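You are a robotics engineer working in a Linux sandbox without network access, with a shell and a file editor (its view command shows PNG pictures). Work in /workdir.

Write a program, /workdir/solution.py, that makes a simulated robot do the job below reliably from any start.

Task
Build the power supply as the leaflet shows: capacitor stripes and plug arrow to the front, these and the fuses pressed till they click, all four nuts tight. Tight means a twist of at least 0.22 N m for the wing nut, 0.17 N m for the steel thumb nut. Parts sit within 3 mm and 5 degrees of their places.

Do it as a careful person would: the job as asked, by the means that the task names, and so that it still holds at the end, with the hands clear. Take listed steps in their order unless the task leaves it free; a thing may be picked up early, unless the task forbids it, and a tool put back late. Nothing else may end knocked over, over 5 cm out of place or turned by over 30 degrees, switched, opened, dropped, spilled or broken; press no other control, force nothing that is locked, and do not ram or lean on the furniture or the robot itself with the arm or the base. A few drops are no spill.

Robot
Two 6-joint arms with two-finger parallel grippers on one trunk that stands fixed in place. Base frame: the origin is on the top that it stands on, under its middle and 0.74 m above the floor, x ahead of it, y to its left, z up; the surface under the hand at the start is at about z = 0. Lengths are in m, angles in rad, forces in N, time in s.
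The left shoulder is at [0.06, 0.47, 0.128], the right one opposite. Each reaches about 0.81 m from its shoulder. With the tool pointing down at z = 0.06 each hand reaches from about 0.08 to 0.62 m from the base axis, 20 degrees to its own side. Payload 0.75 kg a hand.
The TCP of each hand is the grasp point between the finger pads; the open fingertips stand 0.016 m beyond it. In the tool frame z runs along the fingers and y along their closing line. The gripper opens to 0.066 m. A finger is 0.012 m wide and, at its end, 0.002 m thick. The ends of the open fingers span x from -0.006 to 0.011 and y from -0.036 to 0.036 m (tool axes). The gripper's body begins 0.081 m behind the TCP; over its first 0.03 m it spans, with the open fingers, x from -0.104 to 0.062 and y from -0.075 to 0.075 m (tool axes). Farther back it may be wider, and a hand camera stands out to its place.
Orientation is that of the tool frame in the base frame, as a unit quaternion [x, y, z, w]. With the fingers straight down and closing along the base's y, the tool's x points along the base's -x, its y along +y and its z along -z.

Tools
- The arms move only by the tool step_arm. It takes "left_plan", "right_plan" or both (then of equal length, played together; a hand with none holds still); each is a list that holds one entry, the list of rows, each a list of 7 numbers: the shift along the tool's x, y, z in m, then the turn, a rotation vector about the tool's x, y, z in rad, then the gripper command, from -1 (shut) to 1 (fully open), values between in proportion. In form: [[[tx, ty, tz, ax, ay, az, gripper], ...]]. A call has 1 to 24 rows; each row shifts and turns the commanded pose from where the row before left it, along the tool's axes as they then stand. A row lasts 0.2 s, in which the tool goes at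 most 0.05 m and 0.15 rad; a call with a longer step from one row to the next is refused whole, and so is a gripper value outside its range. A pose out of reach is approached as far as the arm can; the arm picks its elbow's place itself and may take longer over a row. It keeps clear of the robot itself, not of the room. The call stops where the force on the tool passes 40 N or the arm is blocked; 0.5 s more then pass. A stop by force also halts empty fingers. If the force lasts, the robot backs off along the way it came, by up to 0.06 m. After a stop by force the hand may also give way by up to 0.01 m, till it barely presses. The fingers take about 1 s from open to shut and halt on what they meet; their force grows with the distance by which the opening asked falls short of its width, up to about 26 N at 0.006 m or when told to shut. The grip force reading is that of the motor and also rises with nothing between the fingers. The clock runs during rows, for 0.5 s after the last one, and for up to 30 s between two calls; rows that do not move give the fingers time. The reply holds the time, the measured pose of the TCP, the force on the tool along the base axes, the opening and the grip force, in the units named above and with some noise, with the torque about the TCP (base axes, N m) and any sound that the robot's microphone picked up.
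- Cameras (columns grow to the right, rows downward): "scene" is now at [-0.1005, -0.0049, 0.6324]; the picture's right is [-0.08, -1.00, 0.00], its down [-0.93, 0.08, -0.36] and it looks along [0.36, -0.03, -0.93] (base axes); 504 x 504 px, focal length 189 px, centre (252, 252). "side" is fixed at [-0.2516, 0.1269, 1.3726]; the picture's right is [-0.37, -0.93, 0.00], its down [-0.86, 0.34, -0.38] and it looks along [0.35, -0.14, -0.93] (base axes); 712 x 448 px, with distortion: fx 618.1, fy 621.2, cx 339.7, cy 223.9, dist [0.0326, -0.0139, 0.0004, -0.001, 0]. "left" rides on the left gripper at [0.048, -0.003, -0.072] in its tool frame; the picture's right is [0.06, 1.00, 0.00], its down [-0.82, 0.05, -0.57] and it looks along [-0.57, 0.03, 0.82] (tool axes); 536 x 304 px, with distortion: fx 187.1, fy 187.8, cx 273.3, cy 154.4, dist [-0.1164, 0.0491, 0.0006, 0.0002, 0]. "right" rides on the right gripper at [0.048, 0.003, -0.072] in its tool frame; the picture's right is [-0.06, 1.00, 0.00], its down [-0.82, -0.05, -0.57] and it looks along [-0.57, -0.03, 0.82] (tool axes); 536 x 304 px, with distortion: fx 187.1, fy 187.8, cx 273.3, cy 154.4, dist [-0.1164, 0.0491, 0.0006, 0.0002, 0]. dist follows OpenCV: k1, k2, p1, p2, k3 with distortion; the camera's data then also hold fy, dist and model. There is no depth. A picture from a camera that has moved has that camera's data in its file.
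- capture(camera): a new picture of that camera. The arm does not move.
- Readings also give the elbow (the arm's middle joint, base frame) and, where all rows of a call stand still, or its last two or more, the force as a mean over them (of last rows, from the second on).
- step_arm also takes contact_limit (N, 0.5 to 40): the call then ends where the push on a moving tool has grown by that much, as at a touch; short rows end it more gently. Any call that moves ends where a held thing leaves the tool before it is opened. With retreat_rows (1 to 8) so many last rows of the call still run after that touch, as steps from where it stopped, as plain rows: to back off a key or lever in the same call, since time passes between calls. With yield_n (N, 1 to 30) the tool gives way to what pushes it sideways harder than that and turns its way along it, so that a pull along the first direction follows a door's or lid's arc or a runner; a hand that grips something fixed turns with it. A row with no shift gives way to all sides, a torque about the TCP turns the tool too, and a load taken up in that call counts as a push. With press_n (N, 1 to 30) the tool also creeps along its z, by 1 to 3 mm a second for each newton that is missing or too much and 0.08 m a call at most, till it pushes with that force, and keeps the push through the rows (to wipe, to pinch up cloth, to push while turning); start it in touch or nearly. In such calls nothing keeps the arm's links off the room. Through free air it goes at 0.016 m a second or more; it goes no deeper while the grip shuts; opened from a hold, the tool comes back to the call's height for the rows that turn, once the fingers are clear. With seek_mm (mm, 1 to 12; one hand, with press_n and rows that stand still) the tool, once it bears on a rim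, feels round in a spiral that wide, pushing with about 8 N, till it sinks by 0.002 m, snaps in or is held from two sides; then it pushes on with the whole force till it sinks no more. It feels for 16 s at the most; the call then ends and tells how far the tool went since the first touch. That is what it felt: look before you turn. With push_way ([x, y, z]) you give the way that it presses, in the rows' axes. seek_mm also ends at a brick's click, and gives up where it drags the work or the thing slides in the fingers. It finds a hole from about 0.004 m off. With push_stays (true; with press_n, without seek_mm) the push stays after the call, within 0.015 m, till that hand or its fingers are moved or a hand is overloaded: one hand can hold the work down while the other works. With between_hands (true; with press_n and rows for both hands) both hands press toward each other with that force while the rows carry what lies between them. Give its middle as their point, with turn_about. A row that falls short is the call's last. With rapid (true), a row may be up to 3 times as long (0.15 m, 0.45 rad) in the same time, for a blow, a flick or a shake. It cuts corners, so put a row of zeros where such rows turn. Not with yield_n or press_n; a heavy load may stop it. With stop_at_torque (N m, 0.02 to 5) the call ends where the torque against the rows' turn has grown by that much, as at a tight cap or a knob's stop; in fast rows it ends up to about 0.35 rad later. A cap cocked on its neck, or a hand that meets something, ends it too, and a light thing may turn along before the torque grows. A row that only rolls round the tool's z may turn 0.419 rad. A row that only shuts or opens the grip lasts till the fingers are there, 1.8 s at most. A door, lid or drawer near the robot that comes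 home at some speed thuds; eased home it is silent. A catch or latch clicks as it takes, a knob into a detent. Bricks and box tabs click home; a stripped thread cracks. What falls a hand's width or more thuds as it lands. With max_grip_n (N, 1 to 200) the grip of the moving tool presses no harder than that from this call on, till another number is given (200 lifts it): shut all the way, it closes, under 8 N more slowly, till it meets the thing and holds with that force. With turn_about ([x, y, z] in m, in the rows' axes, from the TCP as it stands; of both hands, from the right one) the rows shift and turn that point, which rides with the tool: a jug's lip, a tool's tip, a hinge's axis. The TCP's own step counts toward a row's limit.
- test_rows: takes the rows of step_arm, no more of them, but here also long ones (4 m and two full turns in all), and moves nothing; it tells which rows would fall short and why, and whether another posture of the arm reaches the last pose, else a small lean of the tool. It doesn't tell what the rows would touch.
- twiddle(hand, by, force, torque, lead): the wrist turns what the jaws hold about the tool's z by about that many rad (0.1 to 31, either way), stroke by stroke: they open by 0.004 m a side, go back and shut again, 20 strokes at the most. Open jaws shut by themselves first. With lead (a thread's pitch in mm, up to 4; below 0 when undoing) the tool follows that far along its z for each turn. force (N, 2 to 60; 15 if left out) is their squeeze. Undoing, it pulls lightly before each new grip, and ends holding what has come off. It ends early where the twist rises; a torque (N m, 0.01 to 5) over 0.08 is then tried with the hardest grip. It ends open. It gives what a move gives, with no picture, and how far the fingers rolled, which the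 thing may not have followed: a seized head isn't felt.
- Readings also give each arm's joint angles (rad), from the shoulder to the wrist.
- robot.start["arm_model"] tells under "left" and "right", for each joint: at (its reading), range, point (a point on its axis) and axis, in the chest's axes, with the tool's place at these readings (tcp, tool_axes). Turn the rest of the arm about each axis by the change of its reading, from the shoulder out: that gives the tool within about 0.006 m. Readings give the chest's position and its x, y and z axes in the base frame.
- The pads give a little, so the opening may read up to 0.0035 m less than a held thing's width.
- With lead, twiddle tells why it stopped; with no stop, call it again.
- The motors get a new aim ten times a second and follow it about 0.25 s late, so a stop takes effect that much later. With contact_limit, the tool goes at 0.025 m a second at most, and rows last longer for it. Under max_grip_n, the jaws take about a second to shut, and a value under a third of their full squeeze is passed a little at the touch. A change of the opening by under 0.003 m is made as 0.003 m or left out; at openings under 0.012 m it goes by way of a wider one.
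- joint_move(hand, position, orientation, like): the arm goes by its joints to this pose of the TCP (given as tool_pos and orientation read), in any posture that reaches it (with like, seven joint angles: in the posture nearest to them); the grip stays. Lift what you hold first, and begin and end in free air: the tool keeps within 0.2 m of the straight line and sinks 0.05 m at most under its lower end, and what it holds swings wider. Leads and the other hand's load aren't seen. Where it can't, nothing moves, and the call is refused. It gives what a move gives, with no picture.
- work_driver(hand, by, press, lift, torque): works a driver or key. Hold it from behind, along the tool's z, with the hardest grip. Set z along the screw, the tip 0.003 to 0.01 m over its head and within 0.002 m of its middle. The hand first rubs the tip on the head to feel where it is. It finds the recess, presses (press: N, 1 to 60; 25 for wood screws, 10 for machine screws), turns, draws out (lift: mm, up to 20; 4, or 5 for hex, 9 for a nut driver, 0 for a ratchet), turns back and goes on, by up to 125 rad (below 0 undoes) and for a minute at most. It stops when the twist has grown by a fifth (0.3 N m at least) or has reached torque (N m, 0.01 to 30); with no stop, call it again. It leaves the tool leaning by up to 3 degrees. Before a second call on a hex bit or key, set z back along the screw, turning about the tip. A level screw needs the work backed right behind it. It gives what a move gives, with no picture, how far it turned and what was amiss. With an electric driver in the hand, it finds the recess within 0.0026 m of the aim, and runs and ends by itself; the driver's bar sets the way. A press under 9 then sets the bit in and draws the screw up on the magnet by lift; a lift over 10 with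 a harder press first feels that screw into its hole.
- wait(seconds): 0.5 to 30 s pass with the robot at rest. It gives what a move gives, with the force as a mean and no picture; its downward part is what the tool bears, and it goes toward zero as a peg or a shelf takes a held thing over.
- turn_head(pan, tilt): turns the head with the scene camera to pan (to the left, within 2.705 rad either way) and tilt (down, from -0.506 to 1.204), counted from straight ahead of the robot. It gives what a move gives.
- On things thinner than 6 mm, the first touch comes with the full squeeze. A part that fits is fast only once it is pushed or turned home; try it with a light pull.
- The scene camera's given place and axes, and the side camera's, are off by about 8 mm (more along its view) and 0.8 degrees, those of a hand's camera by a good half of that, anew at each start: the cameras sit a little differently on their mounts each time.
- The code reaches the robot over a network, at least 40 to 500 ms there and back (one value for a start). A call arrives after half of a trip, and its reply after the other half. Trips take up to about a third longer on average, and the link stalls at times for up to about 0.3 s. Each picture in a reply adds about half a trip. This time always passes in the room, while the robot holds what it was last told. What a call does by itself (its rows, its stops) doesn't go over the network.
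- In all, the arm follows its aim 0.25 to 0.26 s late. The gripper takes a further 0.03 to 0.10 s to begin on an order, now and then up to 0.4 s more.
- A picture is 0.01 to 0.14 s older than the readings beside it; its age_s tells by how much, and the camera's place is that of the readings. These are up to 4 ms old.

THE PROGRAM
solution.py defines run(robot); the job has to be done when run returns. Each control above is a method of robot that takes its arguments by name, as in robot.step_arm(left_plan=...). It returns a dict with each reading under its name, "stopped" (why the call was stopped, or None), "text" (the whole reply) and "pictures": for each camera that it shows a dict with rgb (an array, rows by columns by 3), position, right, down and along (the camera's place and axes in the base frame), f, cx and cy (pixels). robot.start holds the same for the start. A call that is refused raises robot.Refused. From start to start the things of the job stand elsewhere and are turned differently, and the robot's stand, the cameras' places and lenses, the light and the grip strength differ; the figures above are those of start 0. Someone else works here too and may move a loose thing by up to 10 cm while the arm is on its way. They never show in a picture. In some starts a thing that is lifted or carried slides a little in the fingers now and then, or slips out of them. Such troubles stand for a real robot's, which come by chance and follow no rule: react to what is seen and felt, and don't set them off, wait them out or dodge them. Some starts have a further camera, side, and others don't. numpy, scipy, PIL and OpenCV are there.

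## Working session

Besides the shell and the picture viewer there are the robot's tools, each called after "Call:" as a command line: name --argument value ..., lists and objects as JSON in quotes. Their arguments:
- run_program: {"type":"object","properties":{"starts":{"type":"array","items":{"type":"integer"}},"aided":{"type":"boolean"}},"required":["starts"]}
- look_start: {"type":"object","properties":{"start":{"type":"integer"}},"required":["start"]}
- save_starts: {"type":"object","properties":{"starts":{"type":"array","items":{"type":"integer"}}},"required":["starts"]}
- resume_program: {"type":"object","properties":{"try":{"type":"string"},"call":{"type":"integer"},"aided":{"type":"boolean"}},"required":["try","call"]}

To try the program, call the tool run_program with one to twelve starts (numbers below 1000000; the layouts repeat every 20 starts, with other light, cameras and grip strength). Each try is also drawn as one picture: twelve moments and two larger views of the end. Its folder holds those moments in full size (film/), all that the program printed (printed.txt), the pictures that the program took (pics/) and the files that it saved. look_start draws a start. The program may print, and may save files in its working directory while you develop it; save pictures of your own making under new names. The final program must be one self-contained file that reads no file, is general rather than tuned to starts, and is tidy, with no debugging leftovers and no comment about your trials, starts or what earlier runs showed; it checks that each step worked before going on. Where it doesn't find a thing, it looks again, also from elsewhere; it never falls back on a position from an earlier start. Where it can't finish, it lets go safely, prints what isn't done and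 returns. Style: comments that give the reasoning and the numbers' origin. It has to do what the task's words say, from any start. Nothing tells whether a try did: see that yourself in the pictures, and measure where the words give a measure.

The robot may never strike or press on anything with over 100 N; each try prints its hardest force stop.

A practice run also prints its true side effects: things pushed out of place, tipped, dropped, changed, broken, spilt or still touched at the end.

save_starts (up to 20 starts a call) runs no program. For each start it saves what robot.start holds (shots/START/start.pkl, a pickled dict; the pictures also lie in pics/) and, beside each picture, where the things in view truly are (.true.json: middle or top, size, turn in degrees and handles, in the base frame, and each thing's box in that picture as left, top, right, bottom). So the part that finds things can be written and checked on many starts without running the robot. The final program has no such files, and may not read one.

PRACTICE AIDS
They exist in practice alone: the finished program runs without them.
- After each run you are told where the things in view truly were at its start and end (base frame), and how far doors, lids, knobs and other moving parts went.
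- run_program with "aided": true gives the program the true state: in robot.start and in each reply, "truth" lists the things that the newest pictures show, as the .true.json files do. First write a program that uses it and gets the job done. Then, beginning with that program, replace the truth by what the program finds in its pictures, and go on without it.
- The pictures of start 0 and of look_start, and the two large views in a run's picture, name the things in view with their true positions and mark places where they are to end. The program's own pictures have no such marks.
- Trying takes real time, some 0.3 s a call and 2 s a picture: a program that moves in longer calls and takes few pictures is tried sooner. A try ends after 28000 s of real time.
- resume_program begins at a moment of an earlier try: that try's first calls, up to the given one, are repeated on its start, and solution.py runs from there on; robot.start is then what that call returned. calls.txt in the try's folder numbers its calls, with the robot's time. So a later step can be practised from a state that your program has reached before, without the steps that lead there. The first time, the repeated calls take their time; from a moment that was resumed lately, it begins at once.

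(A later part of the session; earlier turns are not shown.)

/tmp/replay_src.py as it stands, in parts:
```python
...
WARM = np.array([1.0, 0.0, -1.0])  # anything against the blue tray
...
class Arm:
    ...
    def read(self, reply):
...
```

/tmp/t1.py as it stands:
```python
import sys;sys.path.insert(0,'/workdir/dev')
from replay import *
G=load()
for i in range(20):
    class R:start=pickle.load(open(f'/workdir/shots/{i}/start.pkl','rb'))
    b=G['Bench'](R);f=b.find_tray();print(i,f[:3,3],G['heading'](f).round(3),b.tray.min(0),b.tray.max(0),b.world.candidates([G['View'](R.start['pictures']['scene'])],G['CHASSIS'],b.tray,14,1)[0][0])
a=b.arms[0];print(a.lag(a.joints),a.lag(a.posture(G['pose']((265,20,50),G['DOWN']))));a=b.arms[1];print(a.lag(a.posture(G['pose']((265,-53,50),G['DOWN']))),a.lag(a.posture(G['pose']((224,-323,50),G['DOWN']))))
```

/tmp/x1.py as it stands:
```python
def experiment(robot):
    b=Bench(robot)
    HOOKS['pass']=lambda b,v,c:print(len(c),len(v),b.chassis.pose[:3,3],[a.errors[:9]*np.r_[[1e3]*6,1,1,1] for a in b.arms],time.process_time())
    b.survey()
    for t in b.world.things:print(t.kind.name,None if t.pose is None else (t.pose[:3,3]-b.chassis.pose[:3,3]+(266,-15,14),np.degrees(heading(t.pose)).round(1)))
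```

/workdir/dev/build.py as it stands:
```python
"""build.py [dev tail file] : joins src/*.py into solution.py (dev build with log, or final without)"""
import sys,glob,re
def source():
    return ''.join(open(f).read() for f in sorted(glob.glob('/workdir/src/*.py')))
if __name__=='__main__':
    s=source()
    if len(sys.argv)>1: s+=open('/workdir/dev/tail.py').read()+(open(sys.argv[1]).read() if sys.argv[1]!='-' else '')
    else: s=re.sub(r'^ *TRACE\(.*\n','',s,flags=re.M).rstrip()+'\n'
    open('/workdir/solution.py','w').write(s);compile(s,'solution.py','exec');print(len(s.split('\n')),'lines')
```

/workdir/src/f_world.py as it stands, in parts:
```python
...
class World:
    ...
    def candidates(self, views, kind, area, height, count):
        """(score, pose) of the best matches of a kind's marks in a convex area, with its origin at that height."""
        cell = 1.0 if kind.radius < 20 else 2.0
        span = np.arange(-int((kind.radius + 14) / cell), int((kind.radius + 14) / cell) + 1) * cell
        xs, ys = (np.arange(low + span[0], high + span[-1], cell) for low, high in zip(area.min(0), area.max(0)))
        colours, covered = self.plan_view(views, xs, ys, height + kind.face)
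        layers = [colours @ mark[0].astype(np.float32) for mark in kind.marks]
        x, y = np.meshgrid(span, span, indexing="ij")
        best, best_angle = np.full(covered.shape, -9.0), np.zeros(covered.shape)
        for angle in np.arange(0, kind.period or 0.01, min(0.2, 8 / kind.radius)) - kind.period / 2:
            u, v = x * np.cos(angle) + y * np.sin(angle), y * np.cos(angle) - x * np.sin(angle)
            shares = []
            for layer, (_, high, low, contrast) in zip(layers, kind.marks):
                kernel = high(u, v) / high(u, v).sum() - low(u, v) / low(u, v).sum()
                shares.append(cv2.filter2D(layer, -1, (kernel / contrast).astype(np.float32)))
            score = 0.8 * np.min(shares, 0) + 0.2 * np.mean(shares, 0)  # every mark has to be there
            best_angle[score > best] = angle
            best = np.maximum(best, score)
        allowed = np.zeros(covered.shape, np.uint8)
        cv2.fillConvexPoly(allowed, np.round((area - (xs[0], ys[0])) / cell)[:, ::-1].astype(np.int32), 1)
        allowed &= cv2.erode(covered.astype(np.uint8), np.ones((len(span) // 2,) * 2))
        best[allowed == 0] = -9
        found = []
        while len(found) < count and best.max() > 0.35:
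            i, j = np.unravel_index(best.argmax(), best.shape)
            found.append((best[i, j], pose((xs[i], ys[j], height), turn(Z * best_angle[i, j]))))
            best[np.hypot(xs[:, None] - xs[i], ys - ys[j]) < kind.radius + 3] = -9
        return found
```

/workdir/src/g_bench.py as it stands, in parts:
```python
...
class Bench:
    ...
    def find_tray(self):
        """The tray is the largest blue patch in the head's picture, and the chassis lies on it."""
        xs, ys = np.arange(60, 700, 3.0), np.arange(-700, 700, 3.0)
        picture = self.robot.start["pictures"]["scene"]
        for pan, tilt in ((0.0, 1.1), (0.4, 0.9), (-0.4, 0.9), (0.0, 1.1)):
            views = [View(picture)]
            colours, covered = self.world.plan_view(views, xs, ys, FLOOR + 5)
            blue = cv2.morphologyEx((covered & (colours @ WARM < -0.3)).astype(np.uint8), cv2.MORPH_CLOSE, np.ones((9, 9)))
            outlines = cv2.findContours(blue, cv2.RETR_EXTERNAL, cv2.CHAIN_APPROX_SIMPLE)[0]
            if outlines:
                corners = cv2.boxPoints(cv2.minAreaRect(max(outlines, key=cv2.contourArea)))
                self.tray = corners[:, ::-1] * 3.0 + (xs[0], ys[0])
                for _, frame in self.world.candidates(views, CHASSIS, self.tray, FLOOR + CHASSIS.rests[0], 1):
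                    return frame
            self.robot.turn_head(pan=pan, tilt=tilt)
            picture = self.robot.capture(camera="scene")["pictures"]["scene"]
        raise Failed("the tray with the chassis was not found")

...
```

```bash
cd /workdir && python3 - <<'E'
p='/workdir/src/g_bench.py';s=open(p).read()
s=s.replace("""            blue = cv2.morphologyEx((covered & (colours @ WARM < -0.3)).astype(np.uint8), cv2.MORPH_CLOSE, np.ones((9, 9)))
""","""            blue = covered & (colours @ WARM < -0.3) & (colours @ (Z - Y) > 0.13)
            blue = cv2.morphologyEx(blue.astype(np.uint8), cv2.MORPH_CLOSE, np.ones((9, 9)))
""")
open(p,'w').write(s)
p='/workdir/src/f_world.py';s=open(p).read()
s=s.replace("""        for angle in np.arange(0, kind.period or 0.01, min(0.2, 8 / kind.radius)) - kind.period / 2:
""","""        turns = int(kind.period / min(0.2, 8 / kind.radius)) + 1
        for angle in (np.arange(turns) - turns // 2) * kind.period / turns:
""")
open(p,'w').write(s)
E
sed -i 's/^a=b.arms\[0\].*/for k,p in((0,(265,20,50)),(1,(265,-53,50)),(1,(224,-323,50)),(1,(316,-1,80))):a=b.arms[k];print(np.array(a.lag(a.posture(G["pose"](p,G["DOWN"]))))[:,1]*1e3)/' /tmp/t1.py; export OMP_NUM_THREADS=1 OPENBLAS_NUM_THREADS=1; python3 /tmp/t1.py; python3 dev/build.py /tmp/x1.py
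```

```text
0 [271. -10.  14.] 0.0 [ 159. -394.] [378. 377.] 0.8100247383117676
1 [260. -17.  14.] 0.0 [ 150. -397.] [369. 371.] 0.7625269293785095
2 [253.  -5.  14.] 0.0 [ 147. -385.] [363. 374.] 0.7734127044677734
3 [260.91 -17.35  14.  ] 0.0 [ 148.91 -395.35] [372.64 362.45] 0.8213832378387451
4 [261. -35.  14.] 0.0 [ 147. -427.] [372. 350.] 0.840968132019043
5 [256.  -6.  14.] 0.0 [ 144. -394.] [363. 374.] 0.7626904845237732
6 [246. -13.  14.] 0.0 [ 138. -391.] [351. 362.] 0.88092041015625
7 [272. -12.  14.] 0.0 [ 156. -412.] [384. 374.] 0.7731413841247559
8 [247.6  -16.62  14.  ] 0.0 [ 137.6  -394.62] [361.94 354.96] 0.8131310939788818
9 [262. -22.  14.] 0.0 [ 150. -406.] [372. 356.] 0.7929313778877258
10 [265.  -1.  14.] 0.0 [ 147. -391.] [375. 401.] 0.9023973941802979
11 [270. -23.  14.] 0.0 [ 156. -409.] [378. 365.] 0.7935192584991455
12 [260. -16.  14.] 0.0 [ 150. -400.] [369. 362.] 0.8619340062141418
13 [260.25  -4.75  14.  ] 0.0 [ 144.25 -388.75] [375.13 374.79] 0.8248690962791443
14 [260.92 -19.35  14.  ] 0.0 [ 148.92 -409.35] [379.05 368.08] 0.8378632068634033
15 [264.69 -14.79  14.  ] 0.0 [ 148.69 -398.79] [379.02 372.79] 0.8733464479446411
16 [274. -11.  14.] 0.0 [ 156. -409.] [387. 380.] 0.8861002922058105
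17 [258. -12.  14.] 0.0 [ 144. -400.] [366. 374.] 0.836054801940918
18 [260.86  -8.08  14.  ] 0.0 [ 144.86 -406.08] [375.15 380.46] 0.8231732249259949
19 [264. -16.  14.] 0.0 [ 150. -400.] [375. 380.] 0.8408721685409546
[-20.57  14.59]
[-19.16  13.81]
[-7.    7.06]
[-22.33  15.57]
1021 lines
```

```bash
cd /workdir && wc -l src/* dev/*.py && cat src/a_base.py src/b_shape.py src/c_kinds.py
```

```text
   62 src/a_base.py
   68 src/b_shape.py
  207 src/c_kinds.py
   74 src/d_view.py
  219 src/e_arm.py
  240 src/f_world.py
  111 src/g_bench.py
    3 src/z_run.py
  157 dev/ba.py
   33 dev/base0.py
    9 dev/build.py
   55 dev/geofit.py
   28 dev/kin0.py
   14 dev/mont.py
   18 dev/ortho.py
   37 dev/replay.py
   31 dev/tail.py
 1366 total
import cv2
import numpy as np
from scipy.spatial.transform import Rotation

# ---------------------------------------------------------------------------------------------
# Poses. Lengths are in mm throughout; only the calls to the robot are in m.
# ---------------------------------------------------------------------------------------------
X, Y, Z = np.eye(3)
DOWN = np.diag([-1.0, 1.0, -1.0])  # fingers straight down, closing along the base's y


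class Failed(Exception):
    """A step that could not be brought to its end."""


def turn(vector):
    return cv2.Rodrigues(np.asarray(vector, float))[0]


def turn_of(matrix):
    return Rotation.from_matrix(matrix).as_rotvec()


def pose(place=(0, 0, 0), axes=np.eye(3)):
    result = np.eye(4)
    result[:3, :3], result[:3, 3] = axes, place
    return result


def inverse(frame):
    return pose(-frame[:3, 3] @ frame[:3, :3], frame[:3, :3].T)


def carry(frame, points):
    """Points given in a frame, in the frame's parent."""
    return np.asarray(points, float) @ frame[:3, :3].T + frame[:3, 3]


def nudged(frame, step):
    """The frame shifted and turned by six numbers along its own axes."""
    return frame @ pose(step[:3], turn(step[3:]))


def heading(frame):
    return np.arctan2(frame[1, 0], frame[0, 0])


def wrapped(angle, period=2 * np.pi):
    return (angle + period / 2) % period - period / 2


def length(vectors):
    return np.linalg.norm(vectors, axis=-1)


def unit(vectors):
    return vectors / (length(vectors)[..., None] + 1e-12)


def dot(a, b):
    return (a * b).sum(-1)


# ---------------------------------------------------------------------------------------------
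# What the parts look like.
# ---------------------------------------------------------------------------------------------
# A cue weighs log red, green and blue, so that it does not depend on the exposure. It falls
# from the inner side of an edge to the outer one.
LIGHT = np.array([0.34, 0.33, 0.33])
WARM = np.array([1.0, 0.0, -1.0])  # anything against the blue tray
RED = np.array([1.0, -1.0, 0.0])
GREEN = np.array([-0.3, 1.0, -0.7])
YELLOW = np.array([-0.2, 1.0, -0.8])
ANY, FAR, NEAR = 0, -1, 1  # an edge counts always, or only on the side away from / toward the camera


class Shape:
    """A kind of thing in its own frame (z up): edges to measure it by, solids that hide and block."""

    def __init__(self):
        self.edges = np.zeros((0, 15))  # point, tangent, outward, cue, rod radius, side, curve number
        self.solids = np.zeros((0, 7))  # middle, half sizes, 1 for an upright cylinder / 0 for a box
        self.curves = 0

    def _curve(self, points, tangent, outward, cue, radius, side):
        rows = np.zeros((len(points), 15))
        rows[:, :3], rows[:, 3:6], rows[:, 6:9] = points, tangent, outward
        rows[:, 9:] = *cue, radius, side, self.curves
        self.edges = np.vstack([self.edges, rows])
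        self.curves += 1

    def line(self, a, b, outward, cue, side=ANY, radius=0.0):
        span = np.subtract(b, a, dtype=float)
        points = np.linspace(a, b, int(3 + length(span) / 4))
        self._curve(points, unit(span), outward, cue, radius, side)

    def rod(self, a, b, radius, cue):
        """The two outlines of a cylinder, which move round it with the view."""
        self.line(a, b, 0, cue, radius=radius)
        self.line(b, a, 0, cue, radius=radius)

    def ring(self, middle, radius, cue, side=ANY):
        angle = np.linspace(0, 2 * np.pi, int(14 + 1.5 * radius), endpoint=False)
        outward = np.c_[np.cos(angle), np.sin(angle), 0 * angle]
        self._curve(middle + radius * outward, np.cross(Z, outward), outward, cue, 0, side)

    def frame(self, middle, half_x, half_y, cue, side=ANY, corner=1.5):
        """A level rectangle, without so many mm at each corner."""
        for out, along, reach, half in ((X, Y, half_x, half_y), (Y, X, half_y, half_x)):
            for sign in (1, -1):
                centre, run = middle + sign * reach * out, (half - corner) * along
                self.line(centre - run, centre + run, sign * out, cue, side)

    def box(self, x, y, half_x, half_y, low, high, is_round=0):
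        row = x, y, (low + high) / 2, half_x, half_y, (high - low) / 2, is_round
        self.solids = np.vstack([self.solids, row])

    def drum(self, x, y, radius, low, high):
        self.box(x, y, radius, radius, low, high, 1)

    def seen_from(self, eye):
        """The edge points, their outward directions and which of them count from this eye."""
        point, tangent, outward = self.edges[:, :3], self.edges[:, 3:6], self.edges[:, 6:9]
        radius, side = self.edges[:, 12:13], self.edges[:, 13]
        across = np.cross(tangent, eye - point)
        outward = np.where(radius > 0, unit(across), outward)
        grazing = np.sqrt(np.maximum(1 - (radius / (length(across)[:, None] + 1e-9)) ** 2, 0.1))
        point = point + outward * radius / grazing
        return point, outward, side * dot(eye - point, outward) >= 0


class Kind(Shape):
    """A shape with what is needed to find it and to take it.

    count    how many the leaflet lists
    rests    heights of its origin over the tray's floor: on its holder, if it has one, and off it
    radius   of a circle round it, seen from above
    period   the turn about z after which it looks the same (0 if it is round)
    width    what the fingers span; they close along its y
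    tips     the height in its frame down to which the fingertips go
    face     the height of the face that it is searched by
    marks    (cue, region, other region, contrast): the cue is that much higher in the first region
    """

    def __init__(self, name, count, rests, radius, period, width, tips, face, marks):
        super().__init__()
        self.name, self.count, self.rests, self.radius, self.period = name, count, rests, radius, period
        self.width, self.tips, self.face, self.marks = width, tips, face, marks


def band(inner, outer):
    return lambda x, y: (np.hypot(x, y) >= inner) & (np.hypot(x, y) <= outer)


def patch(half_x, half_y, *middles):
    return lambda x, y: np.any([(abs(x - a) <= half_x) & (abs(y - b) <= half_y) for a, b in middles], 0)


# All dimensions below are the kit's own, measured by fitting these edges to close pictures. The
# contrasts are typical ones; a search accepts about half of them.
FLOOR = 5.0  # the tray's floor over the table
BOLTS = [(-37, 72), (37, 72)]  # on the chassis, whose origin is the middle of its plate's top
BOLT_TOP = 40.7
BOARD_PLACE = np.array([0.0, -39.0, 14.0])
CORNERS = [(-53, 53), (53, -53), (53, 53), (-53, -53)]  # the board's holes; the first two get the nuts
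STUD_TOPS = [24.0, 24.0, 20.5, 20.5]
BOARD_TOP = 1.8  # on the board, whose origin is the middle of its underside
FUSE_CLIPS = [(-27, 22), (-27, -22)]
CAPACITOR_RINGS = [(30, 22), (30, -22)]
PLUG_SOCKET = (-48, -14)


def chassis_kind():
    sides, middle = patch(60, 6, (0, 126), (0, -126)), patch(60, 8, (0, 98), (0, -98))
    kind = Kind("chassis", 1, [9], 140, np.pi, 0, 0, 0, [
        (WARM, middle, sides, 0.7),
        (WARM, patch(6, 90, (64, 0)), patch(5, 90, (90, 0)), 0.7),
        (LIGHT, patch(60, 100, (0, 0)), sides, 0.5)])
    kind.line((76.6, -88, 0), (76.6, 88, 0), X, WARM, FAR)
    kind.line((-76.6, -105, 0), (-76.6, 105, 0), -X, LIGHT, FAR)
    kind.line((-76.5, -105, 20.4), (-76.5, 105, 20.4), -X, LIGHT, NEAR)  # the front panel's top
    for sign in (1, -1):
        kind.line((-55, sign * 111.6, 0), (55, sign * 111.6, 0), sign * Y, WARM, FAR)
        kind.line((-55, sign * 112, 0), (55, sign * 112, 0), sign * Y, LIGHT, NEAR)
    posts = [(x, y, BOLT_TOP, 2.75) for x, y in BOLTS]
    posts += [(x, y + BOARD_PLACE[1], top, 2.35) for (x, y), top in zip(CORNERS, STUD_TOPS)]
    for x, y, top, radius in posts:
        kind.rod((x, y, 2), (x, y, top - 4), radius, -LIGHT)
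        kind.drum(x, y, radius, 0, top)
    kind.box(0, 0, 76.6, 111.6, -9, 0)
    kind.box(-78, 0, 1.5, 112, -9, 20.4)
    return kind


def board_kind():
    kind = Kind("board", 1, [10, 0], 87, 2 * np.pi, 48, 13, BOARD_TOP, [
        (GREEN, patch(4, 45, (55, 0), (-55, 0)), patch(2, 45, (66, 0), (-66, 0)), 0.5),
        (GREEN, patch(45, 4, (0, 55), (0, -55)), patch(45, 2, (0, 66), (0, -66)), 0.5),
        (LIGHT, patch(18, 36, (-38, 0)), patch(18, 36, (30, 0)), 0.4)])
    kind.frame(1.9 * Z, 60.8, 60.8, GREEN, FAR, 4)
    kind.frame(1.0 * Z, 60.8, 60.8, GREEN, NEAR, 4)
    for x, y in CORNERS:
        kind.ring(np.array([x, y, 1.6]), 3.1, -GREEN)
    socket = np.array([*PLUG_SOCKET, 8.8])
    kind.frame(socket, 8.8, 14.8, LIGHT)
    kind.frame(socket, 6.4, 12.4, -LIGHT)
    kind.box(*PLUG_SOCKET, 8.8, 14.8, 0, 8.8)
    for x, y in CAPACITOR_RINGS:
        kind.ring(np.array([x, y, 6.3]), 15.2, -GREEN, FAR)
        kind.drum(x, y, 15.2, 0, 6.3)
    for x, y in FUSE_CLIPS:
        for end in (y - 12.5, y + 12.5):
            kind.box(x, end, 6.5, 3, 0, 9.6)
            for sign in (1, -1):
                kind.line((x + sign * 6.5, end - 2, 9.6), (x + sign * 6.5, end + 2, 9.6), sign * X, -GREEN, FAR)
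    kind.box(0, 0, 60.8, 60.8, 1, BOARD_TOP)
    kind.box(0, 0, 7, 24, 0, 32)  # the heat sink, by which it is carried
    return kind


def washer_kind(name, radius, cue, contrast):
    outside = band(radius + 2, radius + 6)
    kind = Kind(name, 2, [9, 0], radius, 0, 2 * radius, -2.0, 3, [
        (cue, band(radius - 6, radius - 2), outside, contrast),
        (cue, band(6, 11), outside, contrast)])
    kind.ring(2.9 * Z, radius, cue, FAR)
    kind.ring(2.0 * Z, radius, cue, NEAR)
    kind.ring(2.9 * Z, 3.5, -cue, NEAR)
    kind.drum(0, 0, radius - 0.5, 0, 2.9)
    return kind


def transformer_kind():
    kind = Kind("transformer", 2, [0], 29, 0, 58, 7, 27, [
        (RED, band(16, 24), band(5, 11), 0.7),
        (RED, band(16, 24), band(36, 42), 1.0)])
    kind.ring(27.1 * Z, 3.66, -LIGHT)
    kind.ring(27.1 * Z, 12.9, -WARM)
    kind.ring(25.7 * Z, 27.6, WARM, FAR)
    kind.ring(20.1 * Z, 29.1, RED, NEAR)  # copper over the yellow band
    kind.drum(0, 0, 29, 0, 20)
    kind.drum(0, 0, 25, 0, 25.7)
    return kind


def wing_nut_kind():
    tray = patch(3, 8, (12, 0), (-12, 0))
    kind = Kind("wing nut", 2, [0], 17, np.pi, 34, 4, 9, [
        (LIGHT, band(3.8, 6), band(0, 2.2), 1.0),
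        (WARM, band(3.8, 6), tray, 0.6),
        (WARM, patch(1.5, 4, (0, 12), (0, -12)), tray, 0.35)])
    kind.ring(8.9 * Z, 3.03, -LIGHT)
    kind.ring(8.9 * Z, 6.8, WARM, FAR)
    for end in (1, -1):
        for sign in (1, -1):
            kind.line((sign * 1.45, end * 11, 16.7), (sign * 1.45, end * 15, 16.7), sign * X, WARM)
        kind.box(0, end * 12, 1.45, 5, 2, 16.7)
    kind.drum(0, 0, 6.8, 0, 8.9)
    return kind


def spacer_kind():
    kind = Kind("spacer", 4, [0], 6.5, 0, 13, 2.5, 14, [
        (LIGHT, band(3.5, 5.7), band(0, 2), 1.0),
        (LIGHT, band(3.5, 5.7), band(8, 11), 0.6)])
    kind.ring(14 * Z, 2.8, -LIGHT)
    kind.ring(14 * Z, 6.55, LIGHT)
    kind.drum(0, 0, 6.5, 0, 14)
    return kind


def thumb_nut_kind():
    kind = Kind("thumb nut", 2, [0], 12, 0, 24, 3, 14, [
        (LIGHT, band(4, 10), band(0, 1.8), 1.0),
        (WARM, band(8, 10.5), band(14, 18), 0.6)])
    kind.ring(14 * Z, 2.52, -LIGHT)
    kind.ring(14 * Z, 11.6, WARM)
    kind.drum(0, 0, 11.6, 0, 14)
    return kind


def fuse_kind():
    glass, beside = patch(8, 2, (0, 0)), patch(7, 1.5, (0, 6), (0, -6))
    kind = Kind("fuse", 2, [11, 3], 16, np.pi, 6, -2.5, 1, [
        (LIGHT, glass, beside, 0.45),
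        (WARM, glass, beside, 0.5),
        (LIGHT, patch(2, 2, (13, 0), (-13, 0)), patch(2, 2, (20, 0), (-20, 0)), 0.5)])
    kind.rod((-15, 0, 0), (15, 0, 0), 2.8, LIGHT)
    for sign in (1, -1):
        kind.line((sign * 15.9, -1.2, 2.8), (sign * 15.9, 1.2, 2.8), sign * X, LIGHT)
    kind.box(0, 0, 15.9, 2, -3, 2)
    return kind


def capacitor_kind():
    """Its stripe is on its -x side, so it is the right way round when it lies along the board's axes."""
    kind = Kind("capacitor", 2, [0], 12.5, 2 * np.pi, 25, 24, 40, [
        (LIGHT, band(0, 8.5), band(10.5, 12.2), 0.7),
        (WARM, band(0, 8.5), band(10.5, 12.2), 0.6),
        (LIGHT, patch(1, 2.5, (-11, 0)), band(10.5, 12.2), 0.6)])
    kind.ring(40 * Z, 9.65, LIGHT)
    kind.ring(39.5 * Z, 12.3, -LIGHT, FAR)
    kind.rod((0, 0, 9), (0, 0, 37), 12.3, -LIGHT)
    for sign in (1, -1):
        kind.line((-11.2, sign * 5.45, 9), (-11.2, sign * 5.45, 35), sign * Y, WARM)
    kind.drum(0, 0, 12.3, 0, 39.5)
    return kind


def plug_kind():
    """Its arrow points along its -x."""
    body = patch(4, 2, (0, 8.5), (0, -8.5))
    kind = Kind("plug", 1, [0], 13.5, 2 * np.pi, 24, 10, 22, [
        (RED, body, band(19, 23), 1.0),
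        (RED, body, patch(2, 1.5, (1, 0)), 0.6),
        (RED, patch(1, 1, (-3, 3.2), (-3, -3.2)), patch(1, 1, (2.7, 3), (2.7, -3)), 0.45)])
    kind.frame(22 * Z, 5.7, 11.75, RED, FAR)
    kind.frame(0.4 * Z, 5.7, 11.75, RED, NEAR)
    arrow = np.array([[-4.5, 0, 22], [3.85, -5, 22], [3.85, 5, 22]])
    for a, b in zip(arrow, np.roll(arrow, -1, 0)):
        kind.line(a + 0.15 * (b - a), b - 0.15 * (b - a), unit(np.cross(b - a, Z)), -RED)
    kind.box(0, 0, 5.7, 11.75, 0, 22)
    return kind


CHASSIS, BOARD, TRANSFORMER = chassis_kind(), board_kind(), transformer_kind()
PAD, DISC = washer_kind("pad", 26, RED, 1.2), washer_kind("clamp disc", 23, YELLOW, 0.9)
WING_NUT, THUMB_NUT, SPACER = wing_nut_kind(), thumb_nut_kind(), spacer_kind()
FUSE, CAPACITOR, PLUG = fuse_kind(), capacitor_kind(), plug_kind()
# The most telling kinds are searched first, and their places are then ruled out for the others.
LOOSE_KINDS = [BOARD, TRANSFORMER, PAD, DISC, PLUG, THUMB_NUT, CAPACITOR, WING_NUT, SPACER, FUSE]

# A finger as its hand's camera sees it, in the tool's frame with y counted from its inner face.
FINGER_OUTLINE = np.array([[-34, 9, -66], [-19.7, 5.3, -30.7], [-1.8, 0.4, 17.1], [6.6, 1.5, 18.2],
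                           [14.3, 17.8, -18], [20.5, 25, -36], [22, 90, -36], [-34, 90, -66]])
TIP = 16.0  # the fingertips stand so far beyond the TCP
```

```bash
cd /workdir && cat src/d_view.py src/e_arm.py
```

```text
# ---------------------------------------------------------------------------------------------
# Pictures.
# ---------------------------------------------------------------------------------------------
class View:
    """One picture with its lens; a hand's picture also keeps the arm's state."""

    def __init__(self, picture, arm=None):
        self.rgb = picture["rgb"].astype(np.float32)
        self.focal = np.array([picture["f"], picture.get("fy", picture["f"])])
        self.centre = np.array([picture["cx"], picture["cy"]]) - 0.5  # pixel middles are whole numbers
        self.bend = picture.get("dist", np.zeros(5))
        axes = np.array([picture["right"], picture["down"], picture["along"]]).T
        self.told = pose(1000 * np.asarray(picture["position"]), turn(turn_of(axes)))
        self.arm, self.fingers = arm, None
        if arm:
            self.joints, self.opening = arm.joints, arm.opening

    def locate(self):
        """Takes the joints from the camera's told place, which is newer than the last readings."""
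        self.joints = self.arm.solve(self.told @ inverse(self.arm.told_mount), self.joints, true=False)
        self.fingers = None

    def pixels(self, points):
        """Where points of the camera's frame lie in the picture (OpenCV's lens model)."""
        k1, k2, p1, p2, k3 = self.bend
        depth = np.maximum(points[..., 2], 1.0)
        x, y = points[..., 0] / depth, points[..., 1] / depth
        r = x * x + y * y
        gain = 1 + r * (k1 + r * (k2 + r * k3))
        bent = [x * gain + 2 * p1 * x * y + p2 * (r + 2 * x * x), y * gain + p1 * (r + 2 * y * y) + 2 * p2 * x * y]
        return np.stack(bent, -1) * self.focal + self.centre

    def colours(self, pixels):
        grid = np.clip(pixels, -9, 9999).astype(np.float32)
        return np.maximum(cv2.remap(self.rgb, grid, None, cv2.INTER_CUBIC, borderMode=cv2.BORDER_REPLICATE), 0)

    @staticmethod
    def _cell(points):
        """A cell of a 900 x 600 raster without lens bend, in which the fingers' edges are straight."""
        return np.round(points[..., :2] / np.maximum(points[..., 2:], 1.0) * 200 + (450, 300)).astype(np.int32)

    def shows(self, points, pixels):
        """Which points of the camera's frame are inside the picture and clear of the fingers."""
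        size = np.array(self.rgb.shape[1::-1])
        clear = (points[..., 2] > 15) & (pixels > 3).all(-1) & (pixels < size - 4).all(-1)
        if self.arm:
            if self.fingers is None:
                self.fingers = np.zeros((600, 900), np.uint8)
                for sign in (1, -1):
                    outline = (FINGER_OUTLINE + Y * self.opening / 2) * (1, sign, 1)
                    corners = [self._cell(carry(inverse(self.arm.mount()), outline))]
                    cv2.fillPoly(self.fingers, corners, 1)
                    cv2.polylines(self.fingers, corners, True, 1, 5)  # the blur reaches 2 px farther
            cell = np.clip(self._cell(points), 0, (899, 599))
            clear &= self.fingers[cell[..., 1], cell[..., 0]] == 0
        return clear

    def edge_offsets(self, pixels, normals, cues, reach):
        """Per point, how far along its normal the edge with its cue lies, and whether there is one."""
        steps = np.arange(-reach - 2.5, reach + 2.51, 0.5)
        strip = self.colours(pixels[:, None] + normals[:, None] * steps[:, None])
        cue = dot(np.log(strip + 12), cues[:, None])  # 12 grey levels keep the grain of black in bounds
        fall = cue[:, 3:-7] - cue[:, 7:-3]
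        sharp = length(strip[:, 4:-6] - strip[:, 6:-4])
        merit = np.maximum(fall, 0) * np.sqrt(sharp) * np.exp(-0.5 * (steps[5:-5] / reach) ** 2)
        best, each = merit.argmax(1), np.arange(len(pixels))
        # To a fraction of a pixel: the centroid of the slope of the colour that changes there.
        near = strip[each[:, None], best[:, None] + np.arange(1, 10)]
        slope = dot(near[:, :-2] - near[:, 2:], unit(near[:, 2] - near[:, 6])[:, None])
        weight = np.maximum(slope - 0.4 * slope.max(1, keepdims=True), 0) + 1e-9
        offset = steps[best + 5] + weight @ np.arange(-1.5, 1.6, 0.5) / weight.sum(1)
        return offset, (fall[each, best] > 0.09) & (slope.max(1) > 7)


# ---------------------------------------------------------------------------------------------
# The arms.
# ---------------------------------------------------------------------------------------------
MOVING = [0, 1, 3, 4, 5, 6]  # the third of the seven readings is not a joint
# What makes the true hand differ from the read one, with its likely size: the zeros of the six
# joints, the shift and turn of the camera on its mount, and the shift and tilt of the arm's foot.
ERROR_SPREAD = np.array([0.015, 0.008, 0.006, 0.04, 0.04, 0.04, 4, 4, 6, 0.006, 0.006, 0.006,
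                         8, 4, 3, 0.006, 0.006, 0.0001])
STIFFNESS = np.array([290, 290, 240, 100, 100, 30.0])  # N m / rad, from force readings against lag


class Arm:
    """Moves the true tool, given what is known of the errors, in spite of the joints' friction."""

    def __init__(self, robot, hand):
        self.robot, self.hand = robot, hand
        start, model = robot.start, robot.start["arm_model"][hand]
        chest = pose(1000 * np.array(start["chest position"]), turn(turn_of(np.transpose(start["chest axes"]))))
        self.zero, self.limits = np.array(model["at"])[MOVING], np.array(model["range"])[MOVING]
        self.points = carry(chest, 1000 * np.array(model["point"])[MOVING])
        self.axes = unit(np.array(model["axis"])[MOVING]) @ chest[:3, :3].T
        self.end = chest @ pose(1000 * np.array(model["tcp"]), turn(turn_of(np.transpose(model["tool_axes"]))))
        self.errors = np.zeros(18)
        self.slot = None  # where its errors lie in the world's covariance
        self.joints = self.zero.copy()
        self.aim = self.zero.copy()  # the commanded joints; the robot doesn't tell them
        self.friction = np.ones(6)  # relative to the typical one
        self.sense = np.zeros(6)  # the way each joint was last driven
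        self.lag_doubt = np.tile(np.diag([0.004, 0.25]) ** 2, (6, 1, 1))  # of aim and friction, per joint
        self.grip = 1.0
        self.mounts = []
        self.read(start)

    # Kinematics

    def chain(self, joints):
        """The tool's pose, the joints' axes and points on them, without errors."""
        axes, points, frame = np.zeros((6, 3)), np.zeros((6, 3)), np.eye(4)
        for i, (axis, point) in enumerate(zip(self.axes, self.points)):
            axes[i], points[i] = frame[:3, :3] @ axis, carry(frame, point)
            spin = turn(axis * (joints[i] - self.zero[i]))
            frame = frame @ pose(point - spin @ point, spin)
        return frame @ self.end, axes, points

    def foot(self):
        tilt, shoulder = turn(self.errors[15:]), self.points[1]
        return pose(shoulder - tilt @ shoulder + self.errors[12:15], tilt)

    def tool(self, joints=None):
        """The true pose of the tool at these readings of the joints, or at the present ones."""
        return self.foot() @ self.chain((self.joints if joints is None else joints) + self.errors[:6])[0]

    def mount(self):
        """The true pose of the camera in the tool's frame."""
        told = self.told_mount
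        return pose(told[:3, 3] + self.errors[6:9], turn(self.errors[9:12]) @ told[:3, :3])

    def jacobian(self, joints, point):
        """The shift of a point that rides on the tool, and the tool's turn, per turn of each joint."""
        _, axes, points = self.chain(joints + self.errors[:6])
        axes = axes @ self.foot()[:3, :3].T
        return np.vstack([np.cross(axes, point - carry(self.foot(), points)).T, axes.T])

    def error_jacobian(self, joints, point):
        """The same for a point that rides on the camera, per change of each of the 18 errors."""
        tool, none = self.tool(joints), np.zeros((3, 3))
        axes, eye = tool[:3, :3], carry(tool, self.mount()[:3, 3])
        return np.hstack([self.jacobian(joints, point), np.block([
            [axes, np.cross(axes.T, point - eye).T, np.eye(3), np.cross(np.eye(3), point - self.points[1]).T],
            [none, axes, none, np.eye(3)]])])

    def solve(self, target, joints, true=True):
        """The joint readings, near the given ones, that bring the true (or the read) tool to a pose."""
        offsets = self.errors[:6] if true else 0
        target = inverse(self.foot()) @ target if true else target
        joints = joints + offsets
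        for _ in range(40):
            frame, axes, points = self.chain(joints)
            miss = np.r_[target[:3, 3] - frame[:3, 3], turn_of(target[:3, :3] @ frame[:3, :3].T)]
            step = np.linalg.solve(np.vstack([np.cross(axes, frame[:3, 3] - points).T, axes.T]), miss)
            joints = joints + step / max(1, abs(step).max() / 0.4)
            if abs(step).max() < 1e-4:
                return joints - offsets
        raise Failed(f"out of the {self.hand} arm's reach")

    def posture(self, target):
        """The joints for a pose, with the wrist's roll wound into its range."""
        joints = self.solve(target, self.joints)
        joints[5] = wrapped(joints[5])
        if (joints < self.limits[:, 0] + 0.06).any() or (joints > self.limits[:, 1] - 0.06).any():
            raise Failed(f"out of the {self.hand} arm's reach")
        return joints

    # Readings

    def read(self, reply):
        def get(name):
            return np.array(reply[f"{self.hand}_{name}"], float)

        self.reply = reply
        self.told = pose(1000 * get("tool_pos"), Rotation.from_quat(get("orientation")).as_matrix())
        # The angles are rounded to 1 mrad, half a mm at the tool; the tool's pose refines them.
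        coarse = get("joint angles")[MOVING]
        frame, axes, points = self.chain(coarse)
        weight = np.repeat([1 / 0.05, 1 / 0.0008], 3)
        slope = np.vstack([np.cross(axes, frame[:3, 3] - points).T, axes.T]) * weight[:, None]
        miss = np.r_[self.told[:3, 3] - frame[:3, 3], turn_of(self.told[:3, :3] @ frame[:3, :3].T)] * weight
        self.joints = coarse + np.linalg.solve(slope.T @ slope + np.eye(6) / 0.0004 ** 2, slope.T @ miss)
        self.force = get("mean force" if f"{self.hand}_mean force" in reply else "contact_force")
        self.torque = get("torque")
        self.opening = 1000 * float(get("grip_width"))

    def look(self):
        view = View(self.robot.capture(camera=self.hand)["pictures"][self.hand], self)
        # The camera's told place on the hand: readings are rounded, so all pictures so far are averaged.
        self.mounts.append(inverse(self.told) @ view.told)
        if len(self.mounts) <= SURVEY_VIEWS:
            mean = np.mean(self.mounts, 0)
            self.told_mount = pose(mean[:3, 3], turn(turn_of(mean[:3, :3])))
        return view

    # Motion

    def lag(self, joints):
        """How far each joint's command leads it (rad): the sag, and the friction against either way.

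        Both were fitted to readings in free air. The shoulder's grow with the weight's lever, for
        which the reaches of elbow and wrist stand.
        """
        _, axes, points = self.chain(joints)
        lever = (points[2] + points[4] - 2 * points[1]) @ np.cross(axes[1], Z) / 1000
        sag = np.array([0, -1.5 - 27 * lever, -4, 0, -2, 0])
        return sag / 1000, np.array([2, 4 + 15 * lever, 7, 2.3, 4, 3.5]) / 1000

    def command(self, joints, sense):
        sag, friction = self.lag(joints)
        return joints + sag + friction * self.friction * sense

    def send(self, aims, rest=0, **options):
        """Plays commanded joints, one per row, then so many still rows. Tells whether all were played."""
        rows, last = [], self.chain(self.aim)[0]
        for aim in aims:
            frame = self.chain(aim)[0]
            step = inverse(last) @ frame
            shift, spin = step[:3, 3], turn_of(step[:3, :3])
            parts = int(max(length(shift) / 49, length(spin) / 0.149)) + 1  # a row's limits
            for part in range(parts):
                rows.append([*(shift / parts / 1000) @ turn(spin * part / parts), *spin / parts, self.grip])
            last, self.aim = frame, aim.copy()
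        return self.play(rows + [[0, 0, 0, 0, 0, 0, self.grip]] * rest, **options)

    def play(self, rows, **options):
        for first in range(0, len(rows), 24):
            plan = [[float(number) for number in row] for row in rows[first:first + 24]]
            self.read(self.robot.step_arm(**{f"{self.hand}_plan": [plan]}, **options))
            if self.reply["stopped"] or "out of reach" in self.reply["text"]:
                self.lose_aim()
                return False
        return True

    def lose_aim(self):
        """After a stop the robot commands about the pose that it is in."""
        self.aim, self.sense = self.joints.copy(), np.zeros(6)
        self.lag_doubt[:, 0, 0] += 0.006 ** 2

    def follow(self, path, rest=0, free=True, **options):
        """Drives the joints along a path. Each command leads by the friction against the way ahead."""
        path = np.array([self.joints, *path])
        senses, sense = [], self.sense
        for i in range(1, len(path)):
            ahead = path[min(i + 1, len(path) - 1)] - path[max(i - 2, 0)]
            sense = np.where(abs(ahead) > 0.0012, np.sign(ahead), 0.5 * sense)
            senses.append(sense)
        aims = [self.command(joints, sense) for joints, sense in zip(path[1:], senses)]
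        if abs(senses[0] - self.sense)[1:3].max() > 0.6:
            # The big joints' slack is taken up first, or the wrist would swing out before they start.
            aims.insert(0, self.command(path[0], 0.8 * senses[0]))
        self.sense = sense
        done = self.send(aims, rest, **options)
        if done and free:
            self.learn(path)
        return done

    def learn(self, path):
        """Corrects aim and friction by where the joints came to rest (a Kalman filter per joint)."""
        miss = self.aim - self.command(self.joints, self.sense)
        friction = self.lag(self.joints)[1]
        went = (self.joints - path[0]) * self.sense
        for i, doubt in enumerate(self.lag_doubt):
            doubt[0, 0] += 0.0003 ** 2 + 0.003 ** 2 * abs(path[-1] - path[0])[:5].max()
            scatter = 0.002 if went[i] > 0.004 and abs(self.sense[i]) == 1 else 0.004 + 2 * friction[i]
            slope = np.array([1, friction[i] * self.sense[i]])
            gain = doubt @ slope / (slope @ doubt @ slope + scatter ** 2)
            doubt -= np.outer(gain, slope @ doubt)
            self.aim[i] -= gain[0] * miss[i]
            self.friction[i] = np.clip(self.friction[i] + gain[1] * miss[i], 0.4, 2)

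    def path(self, targets, step):
        """Joints along straight lines through true tool poses, so many mm apart."""
        path = [self.joints]
        for target in targets:
            first, last = path[-1], self.posture(target)
            start = self.tool(first)[:3, 3]
            count = int(max(length(target[:3, 3] - start) / step, length(last - first) / 0.135)) + 1
            for share in np.arange(1, count) / count:
                guess = first + share * (last - first)
                between = pose(start + share * (target[:3, 3] - start), self.tool(guess)[:3, :3])
                path.append(self.solve(between, guess))
            path.append(last)
        return path[1:]

    def move(self, *targets, step=35, **options):
        return self.follow(self.path(targets, step), **options)

    def set_opening(self, opening):
        """Takes effect with the next rows."""
        self.grip = float(np.clip(opening / 33 - 1, -1, 1))
```

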